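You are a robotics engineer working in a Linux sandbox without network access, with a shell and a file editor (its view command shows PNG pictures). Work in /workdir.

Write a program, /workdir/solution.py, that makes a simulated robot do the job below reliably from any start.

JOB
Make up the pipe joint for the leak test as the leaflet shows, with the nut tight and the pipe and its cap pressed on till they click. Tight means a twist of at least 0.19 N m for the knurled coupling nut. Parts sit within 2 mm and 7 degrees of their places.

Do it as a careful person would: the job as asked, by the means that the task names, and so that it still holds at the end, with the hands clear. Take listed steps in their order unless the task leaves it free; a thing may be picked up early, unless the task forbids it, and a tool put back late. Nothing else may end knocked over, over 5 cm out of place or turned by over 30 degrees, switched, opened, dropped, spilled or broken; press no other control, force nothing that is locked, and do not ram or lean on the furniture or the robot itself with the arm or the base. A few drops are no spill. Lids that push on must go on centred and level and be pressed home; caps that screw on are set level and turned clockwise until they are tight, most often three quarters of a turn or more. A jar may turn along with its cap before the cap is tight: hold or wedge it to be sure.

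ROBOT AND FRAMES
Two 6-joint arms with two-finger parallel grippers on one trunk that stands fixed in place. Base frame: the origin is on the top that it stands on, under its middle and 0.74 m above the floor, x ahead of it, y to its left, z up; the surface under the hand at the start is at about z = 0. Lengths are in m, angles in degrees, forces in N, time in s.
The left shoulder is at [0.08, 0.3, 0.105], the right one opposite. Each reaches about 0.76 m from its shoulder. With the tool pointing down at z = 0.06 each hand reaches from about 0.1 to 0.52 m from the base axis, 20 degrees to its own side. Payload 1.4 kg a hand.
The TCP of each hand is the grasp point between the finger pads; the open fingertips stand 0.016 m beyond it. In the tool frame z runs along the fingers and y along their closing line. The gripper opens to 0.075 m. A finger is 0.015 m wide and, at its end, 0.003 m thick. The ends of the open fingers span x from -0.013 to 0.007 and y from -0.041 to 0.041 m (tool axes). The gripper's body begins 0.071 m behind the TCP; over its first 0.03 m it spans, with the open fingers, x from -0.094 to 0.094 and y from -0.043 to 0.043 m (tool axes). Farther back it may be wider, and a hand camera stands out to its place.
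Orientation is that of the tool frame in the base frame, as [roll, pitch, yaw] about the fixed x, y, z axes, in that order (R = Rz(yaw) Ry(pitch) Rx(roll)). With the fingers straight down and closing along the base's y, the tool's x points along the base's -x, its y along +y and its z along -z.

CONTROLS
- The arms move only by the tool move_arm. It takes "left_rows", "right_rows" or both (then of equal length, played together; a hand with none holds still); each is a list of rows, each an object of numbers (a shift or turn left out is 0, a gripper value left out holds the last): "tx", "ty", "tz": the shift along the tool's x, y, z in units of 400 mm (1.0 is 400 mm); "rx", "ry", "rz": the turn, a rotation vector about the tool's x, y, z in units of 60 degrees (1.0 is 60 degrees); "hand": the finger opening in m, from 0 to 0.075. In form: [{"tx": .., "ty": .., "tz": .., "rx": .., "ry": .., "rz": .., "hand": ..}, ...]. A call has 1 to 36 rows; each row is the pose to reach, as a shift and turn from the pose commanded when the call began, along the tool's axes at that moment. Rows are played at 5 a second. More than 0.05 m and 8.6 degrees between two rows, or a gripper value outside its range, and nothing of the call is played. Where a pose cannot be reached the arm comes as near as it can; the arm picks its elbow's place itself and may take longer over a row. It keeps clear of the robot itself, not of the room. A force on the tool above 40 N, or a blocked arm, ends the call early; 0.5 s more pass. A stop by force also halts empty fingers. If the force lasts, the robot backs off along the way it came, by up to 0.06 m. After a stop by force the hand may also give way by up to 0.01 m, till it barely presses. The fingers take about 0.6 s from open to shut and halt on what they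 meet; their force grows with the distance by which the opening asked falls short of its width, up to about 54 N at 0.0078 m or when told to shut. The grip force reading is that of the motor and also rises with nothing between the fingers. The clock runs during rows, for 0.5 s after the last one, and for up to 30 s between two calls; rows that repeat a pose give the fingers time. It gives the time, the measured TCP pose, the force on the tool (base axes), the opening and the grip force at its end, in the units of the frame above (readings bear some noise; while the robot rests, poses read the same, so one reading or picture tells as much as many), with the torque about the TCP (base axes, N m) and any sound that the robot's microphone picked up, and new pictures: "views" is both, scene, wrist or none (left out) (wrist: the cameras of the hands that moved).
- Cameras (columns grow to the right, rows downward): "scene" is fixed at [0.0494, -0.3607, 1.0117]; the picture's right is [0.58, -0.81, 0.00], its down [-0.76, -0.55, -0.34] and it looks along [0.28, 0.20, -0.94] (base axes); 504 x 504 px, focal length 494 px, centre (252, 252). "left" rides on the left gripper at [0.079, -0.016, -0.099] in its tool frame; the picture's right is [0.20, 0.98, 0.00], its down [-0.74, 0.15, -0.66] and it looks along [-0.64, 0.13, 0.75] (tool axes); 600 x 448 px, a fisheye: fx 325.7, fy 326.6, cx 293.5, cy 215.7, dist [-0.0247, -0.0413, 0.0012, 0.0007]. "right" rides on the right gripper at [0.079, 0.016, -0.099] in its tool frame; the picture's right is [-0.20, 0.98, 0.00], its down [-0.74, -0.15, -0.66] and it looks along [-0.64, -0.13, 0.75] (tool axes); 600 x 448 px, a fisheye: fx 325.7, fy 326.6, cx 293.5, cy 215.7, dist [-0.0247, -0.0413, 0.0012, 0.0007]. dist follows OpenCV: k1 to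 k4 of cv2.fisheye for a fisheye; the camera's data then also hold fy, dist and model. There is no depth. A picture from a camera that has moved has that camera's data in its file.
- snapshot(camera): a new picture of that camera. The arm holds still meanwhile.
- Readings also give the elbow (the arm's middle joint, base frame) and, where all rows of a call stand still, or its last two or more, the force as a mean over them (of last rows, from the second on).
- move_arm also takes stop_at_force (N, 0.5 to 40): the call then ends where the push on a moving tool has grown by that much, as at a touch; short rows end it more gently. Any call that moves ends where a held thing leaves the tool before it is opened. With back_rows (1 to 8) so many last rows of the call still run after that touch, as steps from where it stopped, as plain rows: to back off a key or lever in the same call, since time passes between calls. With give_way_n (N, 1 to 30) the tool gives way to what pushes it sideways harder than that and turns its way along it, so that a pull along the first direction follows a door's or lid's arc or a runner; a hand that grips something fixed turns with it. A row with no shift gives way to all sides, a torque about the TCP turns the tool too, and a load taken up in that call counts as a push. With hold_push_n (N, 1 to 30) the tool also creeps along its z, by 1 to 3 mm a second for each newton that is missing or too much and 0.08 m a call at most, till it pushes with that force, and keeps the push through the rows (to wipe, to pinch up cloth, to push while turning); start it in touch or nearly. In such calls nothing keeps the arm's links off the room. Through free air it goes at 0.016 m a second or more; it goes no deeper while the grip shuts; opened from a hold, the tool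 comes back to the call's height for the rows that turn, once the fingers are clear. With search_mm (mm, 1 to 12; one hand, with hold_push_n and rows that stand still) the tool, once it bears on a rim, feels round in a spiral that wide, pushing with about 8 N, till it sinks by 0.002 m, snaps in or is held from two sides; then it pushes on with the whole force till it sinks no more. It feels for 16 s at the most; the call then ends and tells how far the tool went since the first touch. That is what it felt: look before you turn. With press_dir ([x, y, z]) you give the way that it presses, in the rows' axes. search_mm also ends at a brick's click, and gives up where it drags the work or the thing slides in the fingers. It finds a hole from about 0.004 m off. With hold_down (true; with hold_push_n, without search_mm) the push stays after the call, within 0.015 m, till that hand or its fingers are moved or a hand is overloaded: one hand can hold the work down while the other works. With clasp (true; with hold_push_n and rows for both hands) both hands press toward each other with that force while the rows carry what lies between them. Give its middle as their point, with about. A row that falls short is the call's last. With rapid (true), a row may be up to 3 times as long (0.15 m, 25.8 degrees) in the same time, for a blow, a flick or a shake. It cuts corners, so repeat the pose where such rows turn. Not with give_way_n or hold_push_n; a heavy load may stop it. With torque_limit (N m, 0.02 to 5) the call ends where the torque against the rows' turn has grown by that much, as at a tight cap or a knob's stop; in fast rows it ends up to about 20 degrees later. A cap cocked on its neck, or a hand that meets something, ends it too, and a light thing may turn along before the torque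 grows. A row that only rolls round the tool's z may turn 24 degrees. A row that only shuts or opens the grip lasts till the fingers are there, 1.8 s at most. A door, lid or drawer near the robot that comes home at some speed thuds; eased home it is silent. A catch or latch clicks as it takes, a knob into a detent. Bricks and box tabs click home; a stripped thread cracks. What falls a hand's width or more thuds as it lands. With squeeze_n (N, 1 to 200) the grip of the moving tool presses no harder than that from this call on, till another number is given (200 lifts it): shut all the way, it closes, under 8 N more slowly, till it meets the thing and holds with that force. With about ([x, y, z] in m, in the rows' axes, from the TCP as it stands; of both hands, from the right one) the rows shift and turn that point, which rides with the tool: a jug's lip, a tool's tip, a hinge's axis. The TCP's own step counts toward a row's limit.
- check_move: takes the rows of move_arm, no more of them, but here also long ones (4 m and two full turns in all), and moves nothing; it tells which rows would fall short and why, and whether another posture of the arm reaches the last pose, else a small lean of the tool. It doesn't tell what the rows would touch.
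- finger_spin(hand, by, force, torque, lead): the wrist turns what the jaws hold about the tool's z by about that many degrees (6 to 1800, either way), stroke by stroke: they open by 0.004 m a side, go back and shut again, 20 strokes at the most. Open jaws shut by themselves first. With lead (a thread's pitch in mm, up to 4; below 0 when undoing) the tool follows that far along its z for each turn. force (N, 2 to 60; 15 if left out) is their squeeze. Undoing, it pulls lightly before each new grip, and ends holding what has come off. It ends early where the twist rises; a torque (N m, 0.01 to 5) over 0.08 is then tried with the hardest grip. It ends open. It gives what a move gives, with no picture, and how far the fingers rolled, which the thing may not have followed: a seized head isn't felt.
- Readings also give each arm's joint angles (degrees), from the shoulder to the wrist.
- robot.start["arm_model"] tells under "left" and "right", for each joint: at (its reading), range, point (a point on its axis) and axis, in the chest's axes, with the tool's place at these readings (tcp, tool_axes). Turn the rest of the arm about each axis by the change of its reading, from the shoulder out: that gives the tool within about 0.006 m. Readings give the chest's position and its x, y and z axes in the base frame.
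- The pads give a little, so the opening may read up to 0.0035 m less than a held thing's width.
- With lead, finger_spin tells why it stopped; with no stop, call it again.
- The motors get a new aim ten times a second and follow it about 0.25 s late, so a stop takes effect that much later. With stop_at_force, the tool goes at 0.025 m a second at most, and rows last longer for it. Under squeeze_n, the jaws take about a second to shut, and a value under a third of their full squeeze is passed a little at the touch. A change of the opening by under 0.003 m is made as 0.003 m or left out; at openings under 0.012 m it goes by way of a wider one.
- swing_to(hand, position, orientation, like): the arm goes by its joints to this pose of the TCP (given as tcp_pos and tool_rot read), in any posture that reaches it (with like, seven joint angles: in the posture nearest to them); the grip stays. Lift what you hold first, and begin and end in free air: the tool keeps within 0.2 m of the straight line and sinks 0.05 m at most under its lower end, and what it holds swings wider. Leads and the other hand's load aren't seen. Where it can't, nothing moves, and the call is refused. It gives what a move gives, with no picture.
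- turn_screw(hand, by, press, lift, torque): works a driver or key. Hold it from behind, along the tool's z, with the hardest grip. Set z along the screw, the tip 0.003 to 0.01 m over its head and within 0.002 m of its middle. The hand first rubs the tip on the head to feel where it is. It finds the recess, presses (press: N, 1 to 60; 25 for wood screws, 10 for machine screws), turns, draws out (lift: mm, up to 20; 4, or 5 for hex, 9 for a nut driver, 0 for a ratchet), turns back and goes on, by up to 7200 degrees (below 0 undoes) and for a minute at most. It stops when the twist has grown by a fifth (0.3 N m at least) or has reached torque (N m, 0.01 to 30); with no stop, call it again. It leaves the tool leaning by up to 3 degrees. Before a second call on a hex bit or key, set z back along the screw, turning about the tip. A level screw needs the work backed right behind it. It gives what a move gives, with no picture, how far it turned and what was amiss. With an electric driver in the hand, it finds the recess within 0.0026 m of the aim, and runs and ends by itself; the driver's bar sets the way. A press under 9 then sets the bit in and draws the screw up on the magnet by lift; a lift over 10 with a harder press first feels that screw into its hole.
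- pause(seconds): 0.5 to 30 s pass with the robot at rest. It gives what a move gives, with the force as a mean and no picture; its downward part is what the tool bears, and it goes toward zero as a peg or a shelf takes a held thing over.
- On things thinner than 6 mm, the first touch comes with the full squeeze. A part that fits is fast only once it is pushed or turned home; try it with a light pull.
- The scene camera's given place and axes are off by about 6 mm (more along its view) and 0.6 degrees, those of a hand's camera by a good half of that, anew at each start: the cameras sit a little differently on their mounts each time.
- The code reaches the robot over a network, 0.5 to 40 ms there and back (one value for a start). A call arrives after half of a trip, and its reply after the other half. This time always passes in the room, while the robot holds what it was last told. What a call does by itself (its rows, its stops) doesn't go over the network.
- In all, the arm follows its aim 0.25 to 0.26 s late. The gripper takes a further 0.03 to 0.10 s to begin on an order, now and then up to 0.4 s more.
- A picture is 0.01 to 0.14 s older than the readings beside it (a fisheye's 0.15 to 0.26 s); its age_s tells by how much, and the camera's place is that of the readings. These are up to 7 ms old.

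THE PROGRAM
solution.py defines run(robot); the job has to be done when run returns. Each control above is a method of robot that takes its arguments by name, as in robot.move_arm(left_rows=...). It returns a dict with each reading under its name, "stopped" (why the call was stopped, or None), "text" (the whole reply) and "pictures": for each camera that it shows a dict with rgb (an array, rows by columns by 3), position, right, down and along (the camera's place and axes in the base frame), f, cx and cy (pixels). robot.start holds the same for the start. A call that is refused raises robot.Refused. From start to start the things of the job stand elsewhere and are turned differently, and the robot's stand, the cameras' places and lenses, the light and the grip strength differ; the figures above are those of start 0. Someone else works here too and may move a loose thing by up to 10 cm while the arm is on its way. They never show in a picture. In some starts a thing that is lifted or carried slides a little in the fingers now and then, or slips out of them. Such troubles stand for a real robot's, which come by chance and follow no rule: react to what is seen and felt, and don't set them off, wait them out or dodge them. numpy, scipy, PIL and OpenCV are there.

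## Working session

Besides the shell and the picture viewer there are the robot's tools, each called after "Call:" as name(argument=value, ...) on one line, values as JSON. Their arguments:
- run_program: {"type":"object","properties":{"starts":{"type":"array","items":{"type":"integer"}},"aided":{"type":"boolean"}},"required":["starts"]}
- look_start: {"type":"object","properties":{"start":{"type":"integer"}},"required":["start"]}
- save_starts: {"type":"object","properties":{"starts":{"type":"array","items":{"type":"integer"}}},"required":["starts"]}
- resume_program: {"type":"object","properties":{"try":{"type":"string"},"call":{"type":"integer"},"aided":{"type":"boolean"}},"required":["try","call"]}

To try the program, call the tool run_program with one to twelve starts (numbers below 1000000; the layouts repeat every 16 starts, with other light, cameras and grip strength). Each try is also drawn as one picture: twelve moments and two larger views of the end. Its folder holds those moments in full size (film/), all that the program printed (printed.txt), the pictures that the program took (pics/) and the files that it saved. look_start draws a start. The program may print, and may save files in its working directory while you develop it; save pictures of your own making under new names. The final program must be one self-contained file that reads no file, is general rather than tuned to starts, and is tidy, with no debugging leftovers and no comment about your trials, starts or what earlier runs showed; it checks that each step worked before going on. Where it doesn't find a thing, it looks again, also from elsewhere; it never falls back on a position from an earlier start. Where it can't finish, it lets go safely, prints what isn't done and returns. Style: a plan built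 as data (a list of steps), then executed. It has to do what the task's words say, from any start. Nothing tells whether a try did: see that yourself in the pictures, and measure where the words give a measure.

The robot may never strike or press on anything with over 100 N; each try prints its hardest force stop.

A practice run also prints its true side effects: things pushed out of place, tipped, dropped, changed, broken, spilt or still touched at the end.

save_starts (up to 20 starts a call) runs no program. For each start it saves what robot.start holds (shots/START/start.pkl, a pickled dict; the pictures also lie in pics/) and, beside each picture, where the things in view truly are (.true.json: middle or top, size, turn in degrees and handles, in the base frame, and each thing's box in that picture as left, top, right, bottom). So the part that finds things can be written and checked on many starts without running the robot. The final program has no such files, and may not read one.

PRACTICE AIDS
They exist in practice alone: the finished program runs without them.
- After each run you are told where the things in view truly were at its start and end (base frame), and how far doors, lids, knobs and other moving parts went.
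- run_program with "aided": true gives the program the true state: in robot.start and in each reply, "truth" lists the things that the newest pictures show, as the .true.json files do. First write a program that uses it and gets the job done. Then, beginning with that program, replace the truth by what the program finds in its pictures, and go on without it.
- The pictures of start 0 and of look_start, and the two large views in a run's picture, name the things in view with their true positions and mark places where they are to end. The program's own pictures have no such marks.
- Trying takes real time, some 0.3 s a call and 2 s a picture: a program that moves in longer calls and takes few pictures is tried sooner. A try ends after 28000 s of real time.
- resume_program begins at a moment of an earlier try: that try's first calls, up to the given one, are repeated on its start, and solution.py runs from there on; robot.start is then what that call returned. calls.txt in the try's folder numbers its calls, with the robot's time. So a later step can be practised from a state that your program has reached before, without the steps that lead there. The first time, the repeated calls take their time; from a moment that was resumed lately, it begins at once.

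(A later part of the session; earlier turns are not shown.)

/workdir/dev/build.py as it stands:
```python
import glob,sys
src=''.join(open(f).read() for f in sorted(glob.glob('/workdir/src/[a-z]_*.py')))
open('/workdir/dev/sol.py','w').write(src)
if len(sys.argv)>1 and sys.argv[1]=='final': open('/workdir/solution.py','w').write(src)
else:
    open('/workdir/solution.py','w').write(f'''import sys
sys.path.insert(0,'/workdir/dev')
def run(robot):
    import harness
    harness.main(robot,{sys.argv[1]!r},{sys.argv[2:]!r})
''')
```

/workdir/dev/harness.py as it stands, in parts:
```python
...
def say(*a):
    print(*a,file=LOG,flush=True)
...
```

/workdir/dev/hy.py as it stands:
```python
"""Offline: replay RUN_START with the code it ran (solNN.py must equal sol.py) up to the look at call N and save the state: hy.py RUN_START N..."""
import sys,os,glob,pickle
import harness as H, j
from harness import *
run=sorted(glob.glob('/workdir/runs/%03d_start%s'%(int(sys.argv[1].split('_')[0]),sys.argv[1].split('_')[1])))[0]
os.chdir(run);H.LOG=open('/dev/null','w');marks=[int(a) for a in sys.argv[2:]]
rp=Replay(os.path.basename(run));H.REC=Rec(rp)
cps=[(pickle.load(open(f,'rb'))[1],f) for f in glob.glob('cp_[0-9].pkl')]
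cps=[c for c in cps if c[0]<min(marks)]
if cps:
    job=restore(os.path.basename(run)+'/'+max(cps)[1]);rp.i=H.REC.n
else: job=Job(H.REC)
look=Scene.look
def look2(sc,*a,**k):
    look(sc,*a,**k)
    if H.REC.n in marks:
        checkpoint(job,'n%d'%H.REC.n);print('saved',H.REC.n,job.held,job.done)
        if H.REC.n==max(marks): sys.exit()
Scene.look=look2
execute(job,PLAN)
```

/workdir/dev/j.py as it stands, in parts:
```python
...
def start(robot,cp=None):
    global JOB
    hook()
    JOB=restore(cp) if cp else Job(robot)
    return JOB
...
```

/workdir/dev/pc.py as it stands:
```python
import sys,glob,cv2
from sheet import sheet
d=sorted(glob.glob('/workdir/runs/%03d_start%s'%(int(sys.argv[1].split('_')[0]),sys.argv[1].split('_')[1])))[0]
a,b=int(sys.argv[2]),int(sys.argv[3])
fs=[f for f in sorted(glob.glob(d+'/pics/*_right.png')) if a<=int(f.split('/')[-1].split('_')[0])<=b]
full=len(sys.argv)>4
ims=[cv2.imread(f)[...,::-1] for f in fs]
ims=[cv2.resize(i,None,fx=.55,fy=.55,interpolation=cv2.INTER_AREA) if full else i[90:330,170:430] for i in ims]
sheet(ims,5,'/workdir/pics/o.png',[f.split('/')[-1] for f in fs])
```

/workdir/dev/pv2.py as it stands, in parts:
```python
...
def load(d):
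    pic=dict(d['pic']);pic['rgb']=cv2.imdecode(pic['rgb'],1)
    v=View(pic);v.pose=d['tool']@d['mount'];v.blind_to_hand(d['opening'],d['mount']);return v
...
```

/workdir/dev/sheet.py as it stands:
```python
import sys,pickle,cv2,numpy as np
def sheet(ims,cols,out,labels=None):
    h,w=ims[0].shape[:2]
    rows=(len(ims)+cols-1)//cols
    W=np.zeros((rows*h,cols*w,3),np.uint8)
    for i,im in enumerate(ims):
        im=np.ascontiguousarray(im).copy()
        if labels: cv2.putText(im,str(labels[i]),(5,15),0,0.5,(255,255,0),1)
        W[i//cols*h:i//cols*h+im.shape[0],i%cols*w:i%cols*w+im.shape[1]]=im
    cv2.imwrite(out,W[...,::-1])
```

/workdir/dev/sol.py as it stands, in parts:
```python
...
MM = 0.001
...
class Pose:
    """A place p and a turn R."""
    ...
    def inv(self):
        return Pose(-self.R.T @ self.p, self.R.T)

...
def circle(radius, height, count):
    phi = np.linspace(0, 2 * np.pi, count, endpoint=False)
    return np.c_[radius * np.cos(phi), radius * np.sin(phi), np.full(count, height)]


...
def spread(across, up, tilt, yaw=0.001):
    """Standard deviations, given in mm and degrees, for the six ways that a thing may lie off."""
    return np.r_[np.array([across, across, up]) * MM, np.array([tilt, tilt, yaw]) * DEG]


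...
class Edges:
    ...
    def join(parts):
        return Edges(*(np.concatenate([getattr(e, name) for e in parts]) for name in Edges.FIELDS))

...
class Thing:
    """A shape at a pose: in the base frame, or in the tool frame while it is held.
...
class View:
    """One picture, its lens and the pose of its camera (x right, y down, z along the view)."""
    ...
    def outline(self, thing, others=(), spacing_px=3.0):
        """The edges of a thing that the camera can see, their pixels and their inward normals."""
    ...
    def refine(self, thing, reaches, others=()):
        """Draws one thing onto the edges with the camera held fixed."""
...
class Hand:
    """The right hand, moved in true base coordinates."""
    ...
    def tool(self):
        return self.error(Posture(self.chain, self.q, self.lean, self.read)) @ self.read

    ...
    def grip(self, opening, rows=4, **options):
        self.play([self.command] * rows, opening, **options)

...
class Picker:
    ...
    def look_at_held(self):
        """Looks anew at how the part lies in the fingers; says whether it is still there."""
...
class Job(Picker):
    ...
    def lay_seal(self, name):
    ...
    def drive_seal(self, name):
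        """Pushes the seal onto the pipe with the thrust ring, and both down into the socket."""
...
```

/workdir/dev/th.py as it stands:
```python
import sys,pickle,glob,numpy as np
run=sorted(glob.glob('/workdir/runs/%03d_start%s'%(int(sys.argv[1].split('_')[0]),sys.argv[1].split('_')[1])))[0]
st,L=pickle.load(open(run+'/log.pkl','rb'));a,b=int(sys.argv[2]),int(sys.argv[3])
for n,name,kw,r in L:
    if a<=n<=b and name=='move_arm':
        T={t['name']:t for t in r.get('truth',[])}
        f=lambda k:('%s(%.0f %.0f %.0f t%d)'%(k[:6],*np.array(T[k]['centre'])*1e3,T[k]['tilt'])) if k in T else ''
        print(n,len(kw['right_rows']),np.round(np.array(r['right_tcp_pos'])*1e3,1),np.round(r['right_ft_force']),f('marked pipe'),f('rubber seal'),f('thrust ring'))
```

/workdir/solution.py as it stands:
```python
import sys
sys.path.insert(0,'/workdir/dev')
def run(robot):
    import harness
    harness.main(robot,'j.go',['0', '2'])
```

```bash
cd /workdir/dev; cat > cal.py <<'E'
import sys,glob,pickle,time,itertools
from harness import *
from sheet import sheet
class R: pass
ims=[];labs=[]
for f in sorted(glob.glob('/workdir/shots/*/start.pkl'),key=lambda f:int(f.split('/')[-2])):
    r=R();r.start=pickle.load(open(f,'rb'))
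    hand=Hand(r);view=View(r.start['pictures']['right']);tool=hand.read
    t0=time.process_time()
    trials=[Thing('fingertips',tool@Pose(np.array(s)*MM),spread(6,6,.35,.35),held=True) for s in itertools.product((0,-6,6),repeat=3)]
    for t in trials: view.refine(t,(9,6,4,3,2,2))
    best=max(trials,key=lambda t:t.match)
    sh=np.array([(tool.inv()@t.pose).p*1e3 for t in trials]);m=np.array([t.match for t in trials]);good=m>best.match-0.05
    print(f.split('/')[-2],'first %.2f best %.2f'%(m[0],best.match),'n good',good.sum(),'shift',(tool.inv()@best.pose).p*1e3,'spread',np.ptp(sh[good],axis=0),'t %.2f'%(time.process_time()-t0)) if m[0]<.95 or best.match<.95 or np.ptp(sh[good],axis=0).max()>1.5 else None
    if m[0]<.9:
        im=cv2.resize((255*(view.rgb/255.)**.7).astype(np.uint8),None,fx=2,fy=2,interpolation=cv2.INTER_CUBIC)
        for t,c in ((trials[0],(255,0,255)),(best,(0,255,0))):
            e,uv,n=view.outline(t)
            for u in uv: cv2.circle(im,tuple(np.round(((u+.5)*2-.5)*16).astype(int)),12,c,-1,cv2.LINE_AA,4)
        ims.append(im[240:600,250:950]);labs.append(f.split('/')[-2])
sheet(ims[:8],2,'/workdir/pics/o.png',labs)
E
python cal.py
```

```text
3 first 0.93 best 0.93 n good 9 shift [-0.39  1.76  1.47] spread [0.02 0.01 0.05] t 0.16
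6 first 0.66 best 1.00 n good 6 shift [-2.47 -4.74  2.85] spread [0.03 0.   0.06] t 0.17
8 first 0.32 best 0.81 n good 5 shift [-6.96 -0.53  2.28] spread [4.55 2.78 5.68] t 0.16
15 first 0.92 best 0.92 n good 8 shift [-3.85 -0.63 -0.74] spread [0.04 0.   0.12] t 0.16
24 first 0.91 best 0.91 n good 7 shift [-0.61  1.6   2.03] spread [0.04 0.02 0.09] t 0.16
26 first 0.61 best 0.98 n good 5 shift [  7.98   4.65 -10.25] spread [0.01 0.01 0.03] t 0.16
31 first 0.82 best 1.00 n good 4 shift [ 1.   -2.76 -6.98] spread [0.01 0.   0.03] t 0.16
35 first 0.92 best 0.92 n good 8 shift [ 3.55  2.76 -2.18] spread [0.02 0.01 0.05] t 0.15
72 first 0.61 best 0.91 n good 9 shift [-3.24 -4.    1.02] spread [0.03 0.01 0.06] t 0.17
1000 first 0.71 best 0.97 n good 4 shift [ 7.02 -0.65 -0.89] spread [0.02 0.01 0.05] t 0.16
1007 first 0.86 best 1.00 n good 2 shift [ 3.26 -1.85 -6.44] spread [0.01 0.   0.01] t 0.16
1013 first 0.69 best 1.00 n good 8 shift [-5.07 -3.21  1.3 ] spread [0.02 0.01 0.05] t 0.16
1016 first 0.92 best 0.92 n good 5 shift [-0.94  3.03  0.08] spread [0.02 0.01 0.06] t 0.16
1021 first 0.60 best 1.00 n good 6 shift [ 5.54 -1.31 -0.82] spread [0.02 0.01 0.05] t 0.16
1023 first 0.92 best 0.92 n good 6 shift [-3.73 -0.06 -0.2 ] spread [0.03 0.   0.09] t 0.16
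1032 first 0.63 best 0.85 n good 5 shift [ 1.85  4.8  -3.07] spread [0.14 0.06 0.21] t 0.16
1042 first 0.56 best 1.00 n good 9 shift [ 3.46 -3.87  5.51] spread [0.03 0.01 0.07] t 0.16
1047 first 0.62 best 1.00 n good 6 shift [-6.31 -2.63  4.48] spread [0.03 0.01 0.06] t 0.16
1048 first 0.88 best 0.90 n good 6 shift [-1.66  1.42  2.6 ] spread [0.03 0.01 0.08] t 0.16
1053 first 0.59 best 1.00 n good 6 shift [-6.68 -4.63  1.92] spread [0.02 0.01 0.06] t 0.16
1055 first 0.81 best 1.00 n good 3 shift [ 1.48 -2.11 -6.81] spread [0.01 0.   0.02] t 0.16
```

View /workdir/pics/o.png

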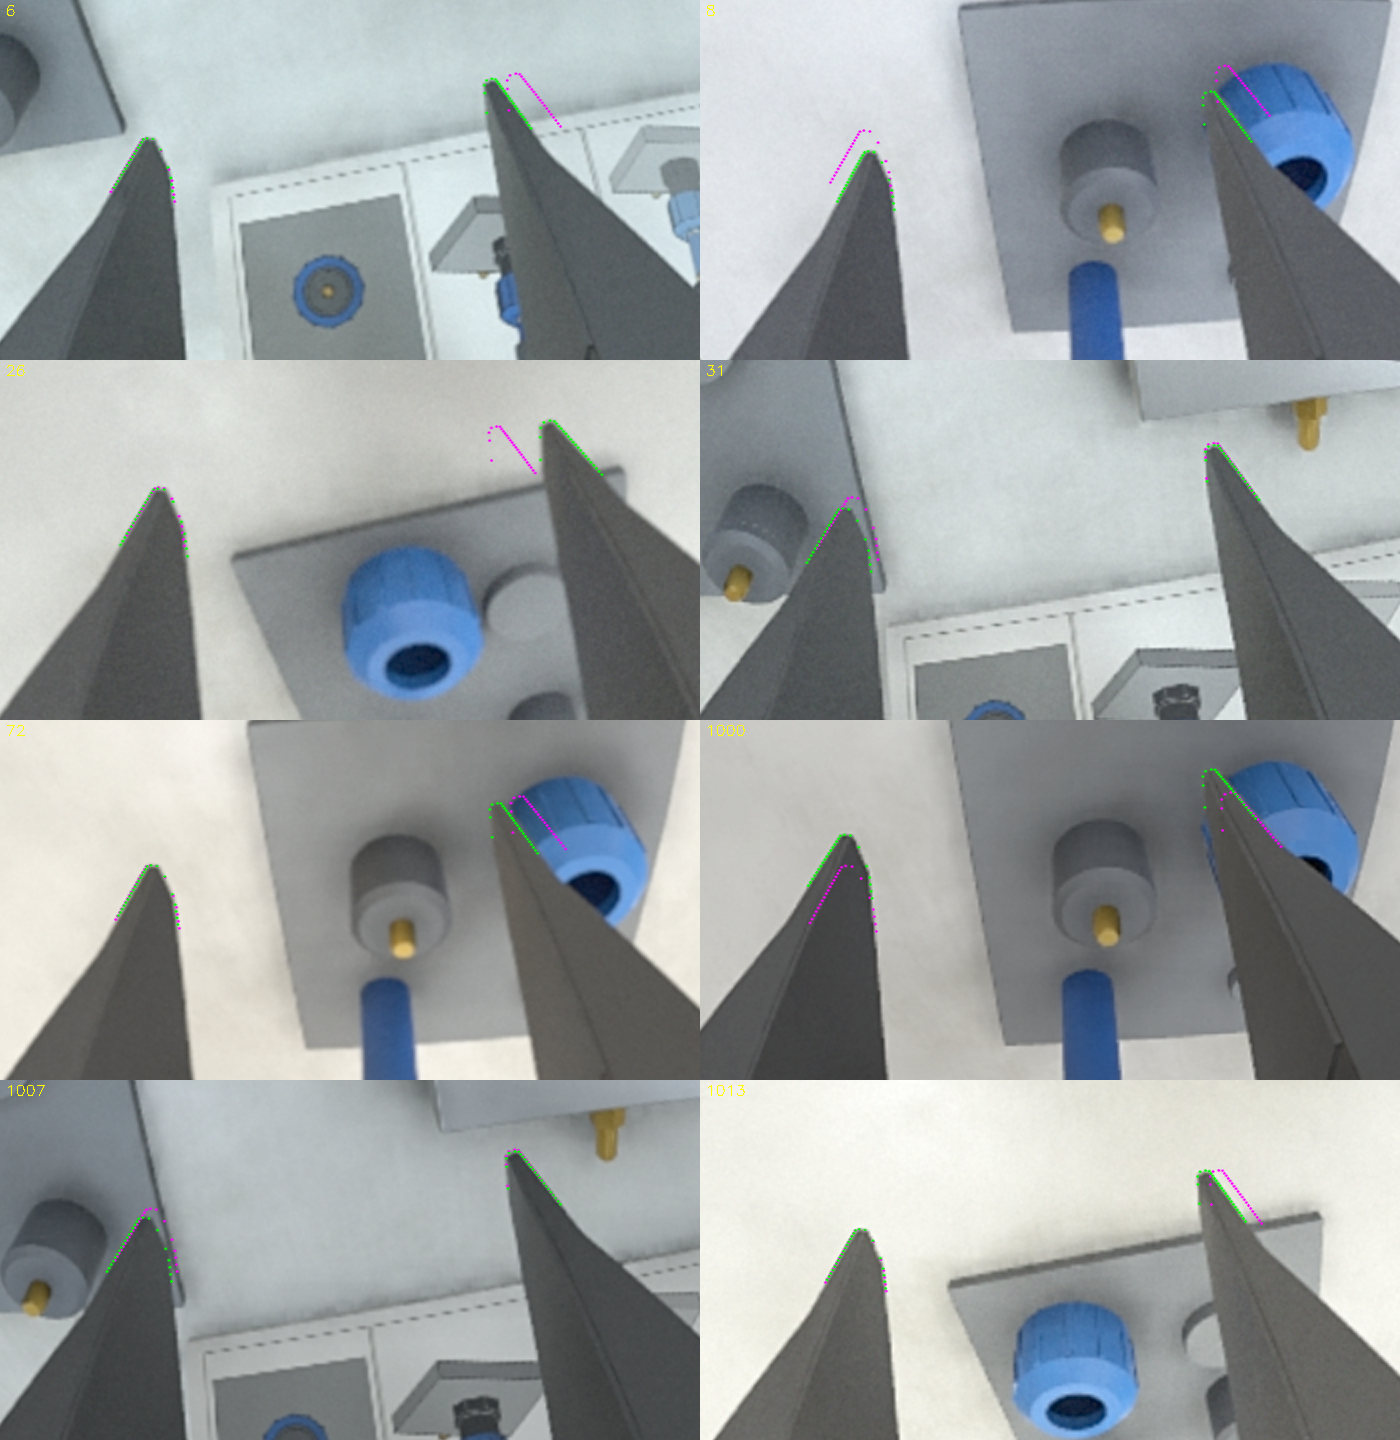

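```bash
cd /workdir/dev; python pc.py 55_71 119 230
```

```text
(no output)
```

View /workdir/pics/o.png

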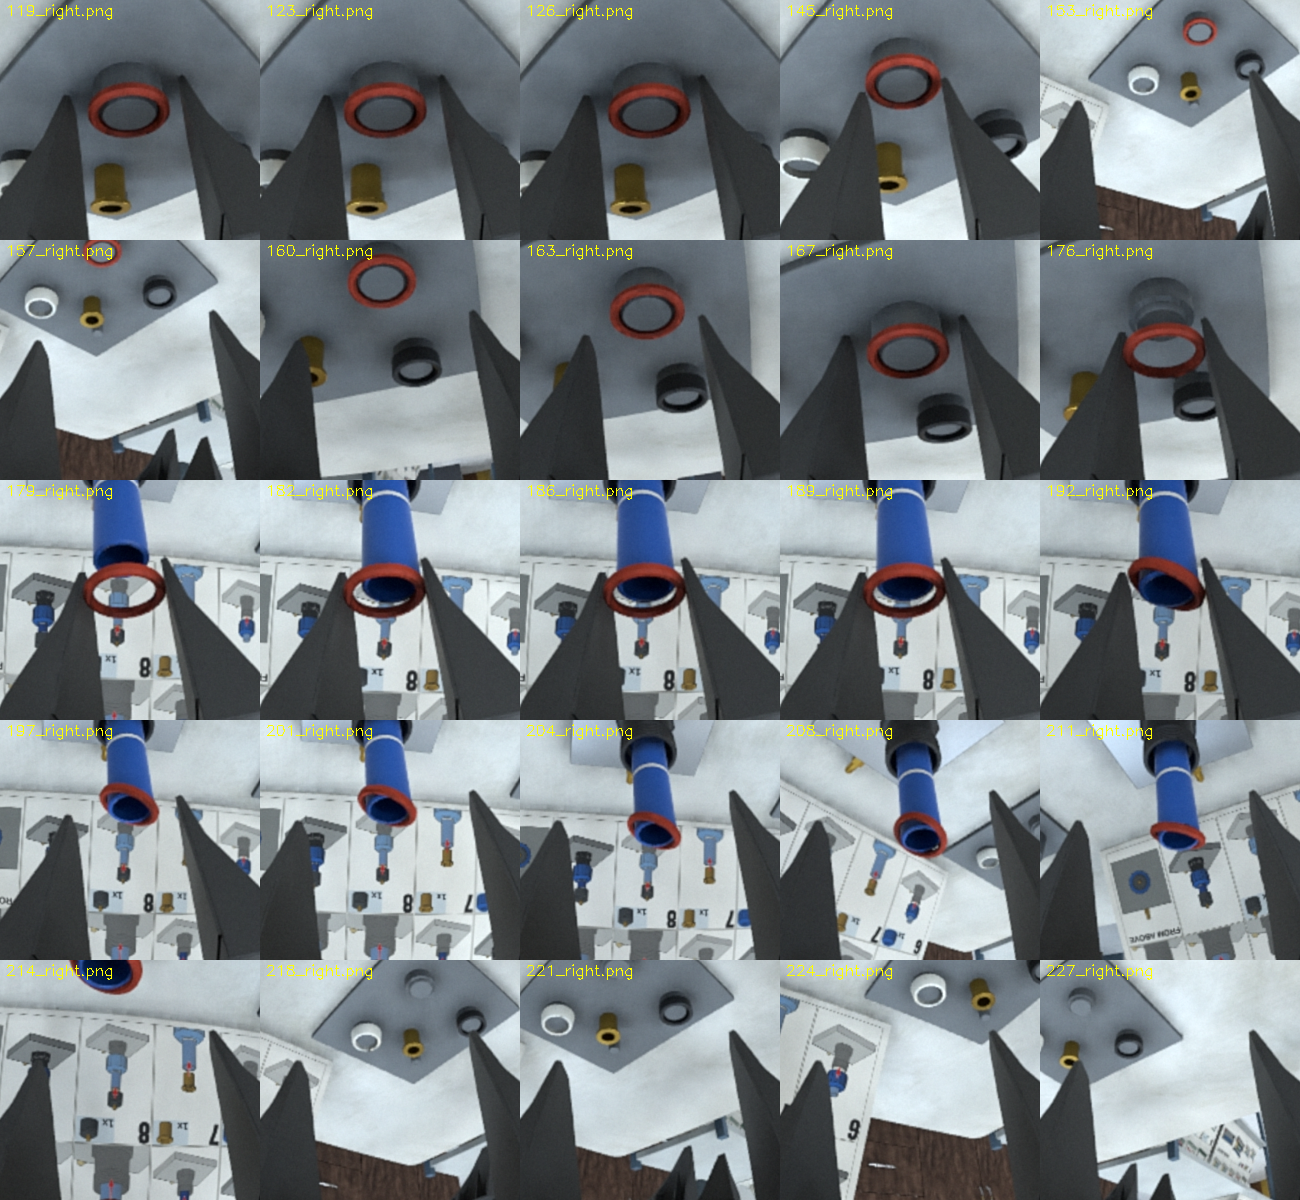

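```bash
cd /workdir/dev; python hy.py 56_71 98 117; python hy.py 56_72 37 40 43; cat x9.py; cat rep.py
cat > x11.py <<'E'
from harness import *
import j,harness as H
def run(robot,cp):
    job=j.start(robot,cp);hand=job.hand
    hand.grip(hand.opening-0.0032,rows=3)
    say('held',job.look_at_held())
    job.lay_seal('seal')
def cocked(robot,cp):
    job=j.start(robot,cp);hand=job.hand;j.NOW[:]=['seal','thrust ring']
    job.done.append('seal');job.drive_seal('thrust ring')
E
python build.py x11.run 056_start71/cp_n98.pkl
```

```text
saved 98 seal ['stand', 'pipe']
saved 117 None ['stand', 'pipe']
saved 37 pipe ['stand']
saved 40 pipe ['stand']
saved 43 pipe ['stand']
from harness import *
import harness as H, j
def T(k):
    t=H.REC.truth[k];return '%s(%.0f %.0f %.0f t%d y%.0f)'%(k[:6],*np.array(t['centre'])*1e3,t['tilt'],t['yaw'])
def go(robot,cp,amp='15'):
    job=j.start(robot,cp);hand=job.hand;name='thrust ring';amp=float(amp)
    offset = job.on_axis(job.scene["seal"].pose(PARTS["seal"].height * UP))[:2] * 0.7
    job.fetch(name, PIPE_TOP + 0.02);job.scene.drop('seal')
    job.hover(PIPE_TOP + 0.0055, offset)
    print('hover',job.place*1e3,T('rubber seal'),T(name))
    for force in (6,9,12,15,18,21,24):
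        h=min(job.place[2],PIPE_TOP+0.003)
        a=job.aim(h,offset/2 if h>PIPE_TOP else (0,0));c=job.axis.p
        hand.ease(*[hinge(c,s*DEG*UP)@a for s in (0,amp,-amp,amp,0)],steady=job.steered.p,shake=2,free=False,force=force)
        job.scene.look()
        print(force,np.round(hand.force),np.round(hand.torque[2],2),job.place*1e3,T('rubber seal'),T(name))
        if job.place[2]<0.150: break
class Edit:
    def __init__(s,name): s.p='/workdir/src/'+name+'.py';s.s=open(s.p).read()
    def __call__(s,a,b):
        assert s.s.count(a)==1,(s.s.count(a),a)
        s.s=s.s.replace(a,b);open(s.p,'w').write(s.s);return s
    def span(s,a,b,new):
        i=s.s.index(a);j=s.s.index(b,i);s.s=s.s[:i]+new+s.s[j:];open(s.p,'w').write(s.s);return s
```

Call:
resume_program(try="056_start71", call=98, aided=true)

```text
start 71: the program ran to its end; ended at 148 s after 7 calls; force stops 0; side effects: none; picture: runs/061_start71/film.png
truly, at the start (base frame, m): fitting stand middle [0.33, -0.2, 0.043], turned -90.0 degrees; rubber seal middle [0.3, 0.04, 0.023], turned -90.0 degrees; thrust ring middle [0.3, 0.12, 0.022], turned -90.0 degrees; grip ring middle [0.39, 0.04, 0.023], turned -90.0 degrees; pipe liner middle [0.364, 0.087, 0.022], turned -6.0 degrees; marked pipe middle [0.405, -0.516, 0.068], turned -86.0 degrees; knurled coupling nut middle [0.315, -0.521, 0.029], turned -86.0 degrees; push-on cap middle [0.399, -0.436, 0.031], turned -86.0 degrees; coupling board middle [0.352, -0.48, 0.014], turned -86.0 degrees; ring board middle [0.345, 0.08, 0.012], turned -90.0 degrees
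truly, at the end (base frame, m): fitting stand middle [0.33, -0.2, 0.043], turned -90.0 degrees; rubber seal middle [0.3, 0.04, 0.023], turned -84.0 degrees; thrust ring middle [0.3, 0.12, 0.022], turned -90.0 degrees; grip ring middle [0.39, 0.04, 0.023], turned -90.0 degrees; pipe liner middle [0.364, 0.087, 0.022], turned -6.0 degrees; marked pipe middle [0.317, -0.2, 0.1], turned -31.0 degrees; knurled coupling nut middle [0.315, -0.521, 0.029], turned -86.0 degrees; push-on cap middle [0.398, -0.436, 0.031], turned -86.0 degrees; ring board middle [0.345, 0.08, 0.012], turned -90.0 degrees; pipe joint leaflet middle [0.567, -0.164, 0.133], turned -89.0 degrees; coupling board middle [0.352, -0.48, 0.014], turned -86.0 degrees
 in main
    getattr(importlib.import_module(name),fn or 'run')(REC,*args)
    ~~~~~~~~~~~~~~~~~~~~~~~~~~~~~~~~~~~~~~~~~~~~~~~~~~^^^^^^^^^^^
  File "/workdir/dev/x11.py", line 7, in run
    job.lay_seal('seal')
    ~~~~~~~~~~~~^^^^^^^^
  File "/workdir/dev/sol.py", line 1742, in lay_seal
    self.fetch(name, PIPE_TOP + 0.015)
    ~~~~~~~~~~^^^^^^^^^^^^^^^^^^^^^^^^
  File "/workdir/dev/sol.py", line 1598, in fetch
    self.check_held()
    ~~~~~~~~~~~~~~~^^
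  File "/workdir/dev/sol.py", line 1584, in check_held
    raise Trouble(f"the {self.held} slipped out")
sol.Trouble: the seal slipped out
```

```bash
cd /workdir/dev; python l2.py 61_71 | cut -c1-170 | head -8; python th.py 61_71 0 200;  python build.py x11.cocked 056_start71/cp_n117.pkl
```

```text
#99 3 h30.3 z45.3 F-1,-0,-0 o28.4/0 @102 | sea.06/9 seal loc [.7 .3 5.4] tilt 1.4 foot [ 68.7 23.3 38.8] T(300 40 z20 t0 y-84)
held False
#103 17 z191.6 F1,1,2 o31.5/0 @105 | pip.96/134 sea.05/7 seal loc [ 3.2 -.1 15.0] tilt .5 foot [ .3 .3 175.3] T(300 40 z20 t0 y-84)
Traceback (most recent call last):
  File "/workdir/dev/harness.py", line 58, in main
    getattr(importlib.import_module(name),fn or 'run')(REC,*args)
    ~~~~~~~~~~~~~~~~~~~~~~~~~~~~~~~~~~~~~~~~~~~~~~~~~~^^^^^^^^^^^
  File "/workdir/dev/x11.py", line 7, in run
99 3 [295.8  40.2  45.3] [-1. -0. -0.] marked(317 -200 100 t0) rubber(300 40 23 t2) thrust(300 120 22 t0)
103 17 [ 312.6 -200.4  191.6] [1. 1. 2.] marked(317 -200 100 t0) rubber(300 40 23 t0) thrust(300 120 22 t0)
```

Call:
resume_program(try="056_start71", call=117, aided=true)

```text
start 71: the program ran to its end; ended at 410 s after 167 calls; force stops 0; side effects: none; picture: runs/062_start71/film.png
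truly, at the start (base frame, m): fitting stand middle [0.33, -0.2, 0.043], turned -90.0 degrees; rubber seal middle [0.3, 0.04, 0.023], turned -90.0 degrees; thrust ring middle [0.3, 0.12, 0.022], turned -90.0 degrees; grip ring middle [0.39, 0.04, 0.023], turned -90.0 degrees; pipe liner middle [0.364, 0.087, 0.022], turned -6.0 degrees; marked pipe middle [0.405, -0.516, 0.068], turned -86.0 degrees; knurled coupling nut middle [0.315, -0.521, 0.029], turned -86.0 degrees; push-on cap middle [0.399, -0.436, 0.031], turned -86.0 degrees; coupling board middle [0.352, -0.48, 0.014], turned -86.0 degrees; ring board middle [0.345, 0.08, 0.012], turned -90.0 degrees
truly, at the end (base frame, m): fitting stand middle [0.33, -0.2, 0.043], turned -90.0 degrees; rubber seal middle [0.317, -0.2, 0.073], turned -123.0 degrees; thrust ring middle [0.317, -0.2, 0.081], turned -130.0 degrees; grip ring middle [0.39, 0.04, 0.023], turned -90.0 degrees; pipe liner middle [0.364, 0.087, 0.022], turned -6.0 degrees; marked pipe middle [0.317, -0.2, 0.1], turned -32.0 degrees; knurled coupling nut middle [0.315, -0.521, 0.029], turned -86.0 degrees; push-on cap middle [0.398, -0.436, 0.031], turned -86.0 degrees; pipe joint leaflet middle [0.567, -0.164, 0.133], turned -89.0 degrees; ring board middle [0.345, 0.08, 0.012], turned -90.0 degrees; coupling board middle [0.352, -0.48, 0.014], turned -86.0 degrees
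```

```bash
cd /workdir/dev; python l2.py 62_71 | cut -c1-200 | sed -n 1,90p
```

```text
  > choose_grip thrust ring -> (0, 15)
#118 16 z86.0 F-3,-4,-2 o45.9/0 @120 | gri1.00/105 lin1.00/78 thr.77/134
#121 11 h47.7 z64.4 F-2,-2,-1 o45.9/0 @123 | gri1.00/111 lin1.00/86 thr.75/144
#124 15 z37.3 F-1,-2,-0 o45.9/0 @126 | gri1.00/119 lin1.00/96 thr.70/150
  > straddle thrust ring 0 15 -> True
#127 4 h0.0 z37.4 F-0,-1,0 o32.6/56
#128 18 z62.8 F0,1,0 o32.6/56 @130 | thr.76/163 thrust ring loc [-.5 -.0 14.9] tilt .3 foot [ 99.2 305.2 41.9] T(300 120 z41 t0 y-90)
  > lift thrust ring -> True
  > pick thrust ring -> None
#131 17 z197.8 F0,1,1 o32.6/56 @133 | pip.85/94 thr.61/131 thrust ring loc [-.5 -.0 14.9] tilt .5 foot [ 2.0 .0 18.1] T(320 -199 z179 t1 y-130)
#134 13 z183.4 F-0,0,1 o32.6/56 @136 | pip.91/89 thr.61/131 thrust ring loc [-.5 -.0 14.9] tilt .2 foot [ -.5 .3 165.7] T(318 -200 z164 t1 y-130)
#137 9 z183.3 F-0,-1,-0 o32.6/55 @139 | pip.88/87 thr.61/131 thrust ring loc [-.5 -.0 14.9] tilt .1 foot [ -.5 .3 165.6] T(318 -200 z164 t1 y-130)
#140 9 z183.4 F-0,-2,0 o32.6/56 @142 | pip.91/91 thr.61/131 thrust ring loc [-.5 -.0 14.9] tilt .5 foot [ -.4 .5 165.9] T(318 -200 z164 t1 y-129)
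#143 9 z183.3 F-1,0,0 o32.6/57 @145 | pip.91/89 thr.61/131 thrust ring loc [-.5 -.0 14.9] tilt .3 foot [ -.6 .3 165.8] T(318 -200 z164 t1 y-130)
#146 23 z177.4 F-1,1,21 o32.6/56 @148 | pip.85/85 thr.61/131 thrust ring loc [-.5 -.0 14.9] tilt 1.1 foot [ -1. 1.7 164.1] T(317 -199 z163 t1 y-130)
#149 15 z199.8 F-1,-0,-1 o32.6/56 @151 | pip.80/88 thr.63/134 thrust ring loc [-.6 -.0 14.8] tilt 2.8 foot [ -.9 .5 182.4] T(317 -200 z180 t4 y-129)
#152 14 z184.6 F0,1,3 o32.6/56 @154 | pip.87/88 thr.63/134 thrust ring loc [-.6 -.0 14.8] tilt .5 foot [ .9 .2 167.1] T(319 -200 z166 t1 y-129)
#155 9 z184.6 F1,1,4 o32.6/56 @157 | pip.87/90 thr.63/134 thrust ring loc [-.6 -.0 14.8] tilt .2 foot [ .8 .1 167.1 ] T(319 -200 z166 t1 y-130)
#158 9 z184.4 F-2,-0,0 o32.6/56 @160 | pip.83/85 thr.63/134 thrust ring loc [-.6 -.0 14.8] tilt .4 foot [ .5 .3 166.8] T(319 -200 z166 t1 y-130)
#161 9 z184.3 F-1,-0,1 o32.6/56 @163 | pip.88/90 thr.63/134 thrust ring loc [-.6 -.0 14.8] tilt .3 foot [ .6 .1 166.9] T(319 -200 z165 t1 y-130)
#164 12 z183.5 F-1,-0,8 o32.6/56 @166 | pip.83/85 thr.63/134 thrust ring loc [-.6 -.0 14.8] tilt 1.4 foot [ .5 1.1 166.2] T(319 -199 z165 t0 y-129)
#167 13 z183.4 F-2,0,1 o32.6/56 @169 | pip.84/84 thr.63/134 thrust ring loc [-.6 -.0 14.8] tilt .2 foot [ .2 .9 166.0] T(319 -199 z165 t1 y-130)
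#170 10 z183.4 F-0,1,3 o32.6/56 @172 | pip.89/89 thr.63/134 thrust ring loc [-.6 -.0 14.8] tilt .1 foot [ .3 .8 165.8] T(319 -199 z164 t1 y-130)
#173 10 z183.4 F-1,0,1 o32.6/56 @175 | pip.88/88 thr.63/134 thrust ring loc [-.6 -.0 14.8] tilt .2 foot [ .2 .3 165.9] T(318 -200 z164 t2 y-129)
#176 26 z175.0 F-2,0,23 o32.6/56 @178 | pip.84/83 thr.63/134 thrust ring loc [-.6 -.0 14.8] tilt 1.6 foot [ .3 2.2 163.4] T(317 -198 z161 t6 y-130)
#179 17 z198.7 F-1,-1,-1 o32.6/56 @181 | pip.86/93 thr.59/123 thrust ring loc [-.5 -.0 14.9] tilt 7.7 foot [ -2.7 .4 181.0] T(316 -201 z177 t9 y-129)
#182 14 z183.9 F-1,-1,4 o32.6/56 @184 | pip.87/79 thr.59/123 thrust ring loc [-.5 -.0 14.9] tilt .8 foot [ -.5 -3.0 166.4] T(319 -203 z165 t2 y-130)
#185 10 z183.8 F-2,-1,3 o32.6/56 @187 | pip.87/80 thr.59/123 thrust ring loc [-.5 -.0 14.9] tilt .9 foot [ -.3 -2.9 166.5] T(319 -203 z166 t2 y-130)
#188 10 z183.9 F-0,-1,2 o32.6/56 @190 | pip.90/83 thr.59/123 thrust ring loc [-.5 -.0 14.9] tilt .9 foot [ -.5 -2.8 166.3] T(319 -203 z165 t2 y-130)
#191 10 z183.9 F-1,-1,3 o32.6/56 @193 | pip.90/83 thr.59/123 thrust ring loc [-.5 -.0 14.9] tilt .7 foot [ -.4 -2.9 166.2] T(319 -203 z165 t2 y-130)
#194 10 z183.8 F-2,-1,2 o32.6/56 @196 | pip.90/83 thr.59/123 thrust ring loc [-.5 -.0 14.9] tilt .8 foot [ -.1 -2.7 166.4] T(319 -203 z165 t2 y-130)
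#197 10 z183.8 F0,-1,3 o32.6/56 @199 | pip.89/82 thr.59/123 thrust ring loc [-.5 -.0 14.9] tilt .7 foot [ -.1 -2.2 166.2] T(319 -202 z165 t2 y-130)
#200 11 z183.7 F-0,-2,2 o32.6/56 @202 | pip.89/84 thr.59/123 thrust ring loc [-.5 -.0 14.9] tilt .6 foot [ .2 -2.0 166.1] T(319 -202 z165 t2 y-130)
#203 12 z183.5 F-0,-0,7 o32.6/56 @205 | pip.87/82 thr.59/123 thrust ring loc [-.5 -.0 14.9] tilt 1.2 foot [ .3 -1.7 166.3] T(319 -202 z166 t1 y-130)
#206 13 z183.7 F-1,-1,0 o32.6/55 @208 | pip.89/84 thr.59/123 thrust ring loc [-.5 -.0 14.9] tilt .8 foot [ .4 -1.7 166.1] T(319 -201 z165 t2 y-129)
#209 10 z183.6 F-1,-1,1 o32.6/56 @211 | pip.89/84 thr.59/123 thrust ring loc [-.5 -.0 14.9] tilt .5 foot [ .4 -1.6 166.0] T(319 -201 z165 t2 y-130)
#212 10 z183.7 F-1,-0,1 o32.6/56 @214 | pip.89/83 thr.59/123 thrust ring loc [-.5 -.0 14.9] tilt .4 foot [ .5 -1.1 166.2] T(319 -201 z165 t1 y-130)
#215 10 z183.7 F-1,-1,2 o32.6/56 @217 | pip.91/84 thr.59/123 thrust ring loc [-.5 -.0 14.9] tilt .5 foot [ .7 -.9 166.1 ] T(319 -201 z165 t1 y-130)
#218 10 z183.5 F-0,-1,1 o32.6/56 @220 | pip.91/84 thr.59/123 thrust ring loc [-.5 -.0 14.9] tilt .4 foot [ .7 -1.0 165.8] T(319 -201 z165 t2 y-130)
#221 10 z183.5 F0,-0,2 o32.6/56 @223 | pip.91/84 thr.59/123 thrust ring loc [-.5 -.0 14.9] tilt .3 foot [ .7 -1. 165.7] T(319 -201 z165 t2 y-130)
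#224 10 z183.5 F-1,-1,1 o32.6/56 @226 | pip.89/83 thr.59/123 thrust ring loc [-.5 -.0 14.9] tilt .4 foot [ .8 -.6 165.7] T(319 -201 z165 t1 y-130)
#227 32 z141.2 F4,2,7 o32.6/56 @229 | pip.92/98 thr.59/123 thrust ring loc [-.5 -.0 14.9] tilt 5.2 foot [ -1.3 .6 124.1] T(317 -200 z122 t5 y-129)
  > push_over_rim -> None
#230 20 z121.1 F1,-0,6 o32.6/56 @232 | pip.82/75 thr.59/123 thrust ring loc [-.5 -.0 14.9] tilt .8 foot [ -1.2 .8 103.8] T(316 -200 z103 t1 y-129)
#233 14 z105.9 F-1,-0,6 o32.6/56 @235 | pip.82/35 thr.59/123 thrust ring loc [-.5 -.0 14.9] tilt .7 foot [-.1 .8 88.8] T(316 -200 z88 t0 y-129)
#236 9 z105.0 F-1,0,5 o32.6/56 @238 | pip.85/37 thr.59/123 thrust ring loc [-.5 -.0 14.9] tilt .5 foot [-.2 .8 88.1] T(316 -200 z87 t0 y-130)
#239 13 z102.3 F-1,1,8 o32.6/56 @241 | pip.90/36 thr.59/123 thrust ring loc [-.5 -.0 14.9] tilt .4 foot [-.3 .6 85.8] T(316 -200 z85 t0 y-130)
#242 18 z103.1 F-1,0,2 o32.6/56 @244 | pip.90/36 thr.59/123 thrust ring loc [-.5 -.0 14.9] tilt .7 foot [ .0 1.0 85.8] T(317 -200 z85 t0 y-130)
  > slide 0.08700000000000001 10 18 -> 0.08583093420889934
#245 4 h45.7 z102.0 F0,-1,1 o45.5/0
#246 16 z112.7 F0,-0,1 o45.5/0 @248 | sta.55/112 pip.61/77 cap.95/57 gri1.00/60 lin1.00/43 TIPS [-2.5 .8 96.5]sealT(317 -200 z80 t0 y-123) thruT(317 -200 z85 t0 y-129)
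#249 11 z115.0 F-1,-0,-0 o45.5/0 @251 | sta.56/112 pip.72/110 cap.93/57 gri1.00/60 lin1.00/43 TIPS [-1.6 1.0 98.8]sealT(317 -200 z80 t0 y-123) thruT(317 -200 z85 t0 y-129)
#252 10 z116.3 F-1,0,0 o45.5/0 @254 | sta.56/110 pip.70/108 cap.93/56 gri1.00/60 lin.98/42 TIPS [-1.0 .8 99.7]sealT(317 -200 z80 t0 y-123) thruT(317 -200 z85 t0 y-129)
#255 10 z117.4 F0,1,-1 o45.5/0 @257 | sta.57/113 pip.76/125 cap.95/60 gri1.00/60 lin1.00/43 TIPS [ -.5 -.7 10.9]sealT(317 -200 z80 t0 y-123) thruT(317 -200 z85 t0 y-129)
#258 4 h27.5 z117.4 F-0,0,-0 o27.5/0
#259 11 z114.0 F-1,-0,2 o27.5/0 @261 | sta.62/119 pip.22/14 cap.94/50 gri1.00/60 lin.98/42 TIPS [ .5 .2 98.3]sealT(317 -200 z79 t1 y-123) thruT(316 -200 z84 t1 y-129)
#262 17 z104.7 F0,0,9 o27.5/0 @264 | sta.68/125 cap.93/47 gri1.00/61 lin.91/39 TIPS [ .1 .0 89.7]sealT(318 -200 z69 t5 y-122) thruT(317 -200 z74 t5 y-130)
#265 10 z103.8 F1,1,12 o27.5/0 @267 | sta.66/122 cap.92/44 gri1.00/61 lin.91/39 TIPS [ 1.1 .0 89.0]sealT(318 -200 z70 t0 y-123) thruT(317 -200 z75 t0 y-130)
#268 12 z103.3 F-1,0,15 o27.5/1 @270 | sta.62/116 cap.93/44 gri1.00/61 lin.91/39 TIPS [ 1.2 .1 88.7]sealT(318 -200 z70 t0 y-123) thruT(317 -200 z75 t0 y-130)
#271 12 z102.8 F-0,0,19 o27.5/0 @273 | sta.64/119 cap.92/44 gri1.00/61 lin.91/39 TIPS [ 1.4 -.2 88.9]sealT(318 -200 z70 t0 y-123) thruT(317 -200 z75 t0 y-130)
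#274 12 z101.0 F-1,0,21 o27.5/0 @276 | sta.66/122 cap.92/44 gri1.00/61 lin.88/38 TIPS [ 1.4 .0 88.8]sealT(317 -200 z70 t0 y-123) thruT(317 -200 z75 t0 y-130)
#277 12 z98.0 F-0,0,25 o27.5/0 @279 | sta.34/60 cap.94/46 gri1.00/61 lin.88/38 TIPS [-1.2 .5 86.0]sealT(317 -200 z70 t0 y-123) thruT(317 -200 z75 t0 y-130)
#280 29 z104.6 F2,1,1 o27.5/0 @282 | sta.71/130 cap.93/50 gri1.00/61 lin.98/42 TIPS [-.3 -.6 89.0]sealT(317 -200 z70 t0 y-123) thruT(317 -200 z75 t0 y-130)
  > slide 0.087 8 26 -> 0.08905057270031362
#283 4 z111.7 F0,1,1 o27.5/0
#284 4 h50.0 z111.7 F1,1,1 o49.7/0
  > tamp thrust ring -> None
```

```bash
cd /workdir/dev; cat > pn.py <<'E'
import sys,pickle,glob,numpy as np
for run in sorted(sum([glob.glob('/workdir/runs/%03d_start*'%int(a)) for a in sys.argv[1:]],[])):
    try: st,L=pickle.load(open(run+'/log.pkl','rb'))
    except Exception: continue
    for i,(n,name,kw,r) in enumerate(L):
        if name=='move_arm' and abs(kw['right_rows'][-1].get('hand',0)-0.031)<1e-6:
            s='%s #%d first %.1f/%.0f'%(run.split('/')[-1],n,r['right_opening']*1e3,r['right_gripper_force'])
            k=i+1;seq=[]
            while 'hand' in L[k][2].get('right_rows',[{}])[-1]:
                h=L[k][2]['right_rows'][-1]['hand']
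                if h<0.036: seq.append('%.1f>%.1f/%.1f'%(h*1e3,L[k][3]['right_opening']*1e3,L[k][3]['right_gripper_force']))
                k+=1
            out=[]
            while k<len(L):
                if L[k][1]=='move_arm':
                    r2=L[k][3];T={t['name']:t for t in r2.get('truth',[])}.get('rubber seal')
                    if T: out.append('%.0ft%d(%.1f/%.1f)'%(T['centre'][2]*1e3,T['tilt'],r2['right_opening']*1e3,r2['right_gripper_force']))
                    if 'hand' in L[k][2]['right_rows'][-1]: break
                k+=1
            print(s,len(seq),seq[-1] if seq else '','|',' '.join(out[:2]),'..',out[-1].split('(')[0] if out else '')
E
python pn.py 46 50 51 56
```

```text
046_start36 #87 first 32.4/9 6 32.6>32.9/1.2 | 32t1(32.8/0.9) 23t0(32.8/0.0) .. 23t0
046_start36 #122 first 32.3/9 2 32.9>32.8/0.5 | 38t1(32.8/0.6) 177t1(32.8/0.2) .. 161t1
046_start37 #94 first 32.5/9 6 32.7>32.9/0.7 | 39t1(32.9/0.8) 180t0(32.9/0.8) .. 161t1
046_start38 #93 first 32.6/15 2 33.2>33.3/1.0 | 40t2(33.3/0.9) 179t1(33.3/1.0) .. 160t2
046_start39 #82 first 32.8/12 6 33.0>33.4/1.0 | 23t0(33.2/0.2) 23t0(33.2/0.1) .. 23t0
046_start39 #120 first 32.6/8 2 33.2>33.1/0.9 | 41t1(33.1/0.7) 178t1(33.1/0.5) .. 161t1
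046_start40 #99 first 32.7/10 2 33.3>33.3/0.7 | 40t1(33.3/1.0) 177t0(33.3/0.7) .. 161t1
046_start41 #93 first 32.7/10 2 33.3>33.1/0.7 | 39t0(33.1/0.7) 176t1(33.1/1.2) .. 161t5
046_start42 #95 first 32.7/14 3 33.1>33.1/0.7 | 39t1(33.1/0.7) 178t0(33.1/1.1) .. 161t1
046_start43 #91 first 32.3/9 2 32.9>33.0/0.7 | 40t0(33.0/0.5) 178t1(33.0/0.7) .. 161t1
046_start44 #82 first 32.8/14 3 33.2>33.6/1.3 | 41t1(33.6/0.9) 178t1(33.6/0.9) .. 161t1
046_start45 #87 first 32.5/10 2 33.1>33.2/1.2 | 40t0(33.2/0.4) 177t0(33.2/0.3) .. 161t0
046_start46 #87 first 32.7/9 3 33.1>33.1/0.6 | 39t1(33.1/0.7) 178t1(33.1/0.9) .. 161t3
046_start47 #96 first 32.3/12 2 32.9>33.0/0.7 | 40t1(33.0/1.1) 176t0(33.0/0.7) .. 161t4
050_start41 #84 first 32.7/9 2 33.3>33.1/0.9 | 42t1(33.1/1.1) 177t1(33.1/0.7) .. 161t5
050_start48 #88 first 32.4/15 2 33.0>33.1/1.0 | 40t1(33.1/0.7) 176t1(33.1/1.0) .. 160t6
050_start49 #90 first 32.6/9 2 33.2>33.3/0.7 | 41t0(33.3/1.2) 176t2(33.3/0.6) .. 160t3
050_start50 #99 first 32.4/9 2 33.0>32.9/0.9 | 40t1(32.9/0.5) 178t1(32.9/0.5) .. 160t3
050_start51 #84 first 32.8/14 2 33.4>33.6/0.7 | 41t1(33.6/0.6) 179t0(33.6/0.5) .. 160t3
050_start52 #91 first 32.5/9 3 32.9>33.0/0.5 | 40t1(33.0/1.0) 177t0(33.0/1.2) .. 160t2
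050_start53 #105 first 32.4/14 2 33.0>33.1/0.8 | 41t0(33.1/0.8) 177t0(33.1/0.5) .. 160t7
050_start54 #100 first 32.8/10 2 33.4>33.3/0.9 | 40t1(33.3/0.3) 176t1(33.3/0.8) .. 161t3
050_start55 #88 first 32.5/16 2 33.1>33.3/0.6 | 40t0(33.3/1.4) 177t0(33.3/0.7) .. 160t8
050_start56 #93 first 32.8/10 2 33.4>33.4/0.9 | 41t1(33.4/0.3) 178t1(33.4/0.5) .. 160t4
050_start57 #99 first 32.4/16 2 33.0>33.2/1.0 | 33t1(33.2/0.1) 23t0(32.9/0.0) .. 23t0
050_start57 #130 first 32.1/16 2 32.7>32.7/0.9 | 38t1(32.7/0.9) 178t1(32.7/1.1) .. 162t3
050_start58 #92 first 32.8/9 3 33.2>33.3/0.5 | 39t1(33.3/0.3) 177t1(33.3/0.5) .. 161t5
051_start59 #86 first 32.4/9 6 32.6>32.9/0.9 | 39t1(32.9/1.2) 179t1(32.9/0.9) .. 161t2
051_start60 #102 first 32.9/10 2 33.5>33.5/0.6 | 40t1(33.5/0.7) 179t1(33.5/0.3) .. 161t0
051_start61 #100 first 32.4/10 2 33.0>33.1/0.7 | 41t1(33.1/1.2) 178t1(33.1/0.8) .. 161t2
051_start62 #91 first 32.4/14 2 33.0>33.1/0.6 | 40t3(33.1/0.9) 176t0(33.1/0.8) .. 160t2
051_start63 #86 first 32.2/15 2 32.8>33.0/1.2 | 23t0(32.8/0.0) 23t0(32.8/0.0) .. 23t0
051_start63 #113 first 32.2/12 3 32.6>32.5/0.6 | 38t1(32.5/0.7) 178t0(32.5/0.4) .. 161t0
051_start64 #92 first 32.5/8 1 32.9>33.0/1.8 | 29t0(32.5/0.3) 23t0(32.5/0.1) .. 23t0
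051_start64 #118 first 32.2/9 1 32.6>32.5/1.7 | 39t3(32.2/0.5) 177t2(32.2/0.8) .. 161t3
051_start65 #94 first 32.4/15 2 33.0>33.1/0.7 | 40t0(33.1/1.2) 177t0(33.1/0.5) .. 161t1
051_start66 #98 first 32.4/8 2 33.0>33.1/0.8 | 39t1(33.1/0.7) 178t1(33.1/0.2) .. 160t2
051_start67 #96 first 32.9/10 4 33.1>33.6/0.6 | 11t0(32.9/0.0) 11t0(32.9/0.0) .. 11t0
051_start67 #127 first 31.0/1 1 32.8>33.1/0.6 | 28t0(33.1/0.3) 11t0(32.9/0.1) .. 11t0
051_start67 #160 first 31.0/0 1 32.8>33.1/0.5 | 29t1(33.1/0.4) 12t6(33.1/0.6) .. 11t0
051_start67 #185 first 31.2/0 1 32.8>33.1/0.6 | 11t0(33.1/0.2) 11t0(33.1/0.0) .. 11t0
051_start67 #210 first 31.0/0 1 32.8>33.3/0.5 | 29t0(33.3/0.7) 11t0(33.1/0.0) .. 11t0
051_start67 #235 first 31.2/1 1 32.8>33.1/0.1 | 11t0(33.1/0.2) 11t0(33.1/0.1) .. 11t0
051_start67 #268 first 31.0/1 1 32.8>33.3/0.4 | 28t1(33.3/0.6) 14t1(33.3/0.8) .. 11t0
051_start67 #299 first 31.2/0 1 32.8>33.3/0.7 | 27t0(33.1/0.2) 11t0(33.1/0.1) .. 11t0
051_start67 #328 first 31.2/0 1 32.8>33.3/0.3 | 27t0(33.3/0.1) 11t0(33.1/0.1) .. 11t0
051_start67 #353 first 31.2/1 1 32.8>33.3/0.0 | 11t0(33.3/0.0) 11t0(33.3/0.1) .. 11t0
051_start67 #384 first 31.2/1 1 32.8>33.1/0.1 | 11t0(33.1/0.0) 11t0(33.1/0.1) .. 11t0
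051_start67 #409 first 31.4/1 1 32.8>33.1/0.1 | 11t0(33.1/0.0) 11t0(33.1/0.0) .. 11t0
051_start67 #435 first 31.2/1 1 32.8>33.4/0.1 | 11t0(32.5/0.1) 11t0(32.5/0.0) .. 11t0
051_start67 #464 first 31.2/1 1 32.8>33.6/0.0 | 11t0(32.7/0.1) 11t0(32.7/0.0) .. 11t0
051_start67 #495 first 30.6/0 1 32.8>32.9/0.7 | 11t0(32.7/0.0) 11t0(32.7/0.1) .. 11t0
051_start67 #520 first 30.8/1 1 32.8>32.9/0.0 | 11t0(32.9/0.0) 11t0(32.9/0.0) .. 11t0
051_start67 #546 first 30.8/0 1 32.8>33.1/0.1 | 12t7(32.9/0.1) 11t0(32.9/0.0) .. 11t0
051_start67 #574 first 31.2/1 1 32.8>33.1/1.4 | 11t0(33.1/0.0) 11t0(33.1/0.0) .. 11t0
051_start67 #603 first 31.0/0 1 32.8>33.3/0.1 | 27t0(33.3/0.7) 14t0(33.3/0.9) .. 11t0
051_start67 #628 first 31.2/1 1 32.8>32.5/0.8 | 11t0(32.3/0.0) 11t0(32.3/0.1) .. 11t0
051_start67 #657 first 31.2/0 1 32.8>33.3/0.3 | 29t0(33.3/0.7) 16t0(33.3/0.4) .. 11t0
051_start67 #682 first 31.2/0 1 32.8>33.3/0.5 | 29t0(33.3/1.1) 15t0(33.3/0.1) .. 11t0
051_start67 #707 first 31.2/0 1 32.8>33.3/0.1 | 11t0(33.1/0.1) 11t0(33.1/0.1) .. 11t0
051_start67 #733 first 31.2/0 1 32.8>33.1/0.1 | 11t0(33.1/0.0) 11t0(33.1/0.1) .. 11t0
051_start68 #84 first 32.4/9 1 32.8>32.8/1.8 | 39t1(32.6/0.8) 176t1(32.6/0.1) .. 161t4
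051_start69 #89 first 32.6/9 2 33.2>33.0/0.8 | 40t0(33.0/0.5) 178t1(33.0/0.1) .. 161t1
051_start70 #93 first 32.6/10 2 33.2>33.3/0.5 | 40t1(33.3/0.5) 178t0(33.3/0.5) .. 160t8
056_start71 #87 first 32.8/12 4 33.0>33.5/0.5 | 39t1(33.5/0.1) 176t0(33.5/0.2) .. 158t24
```

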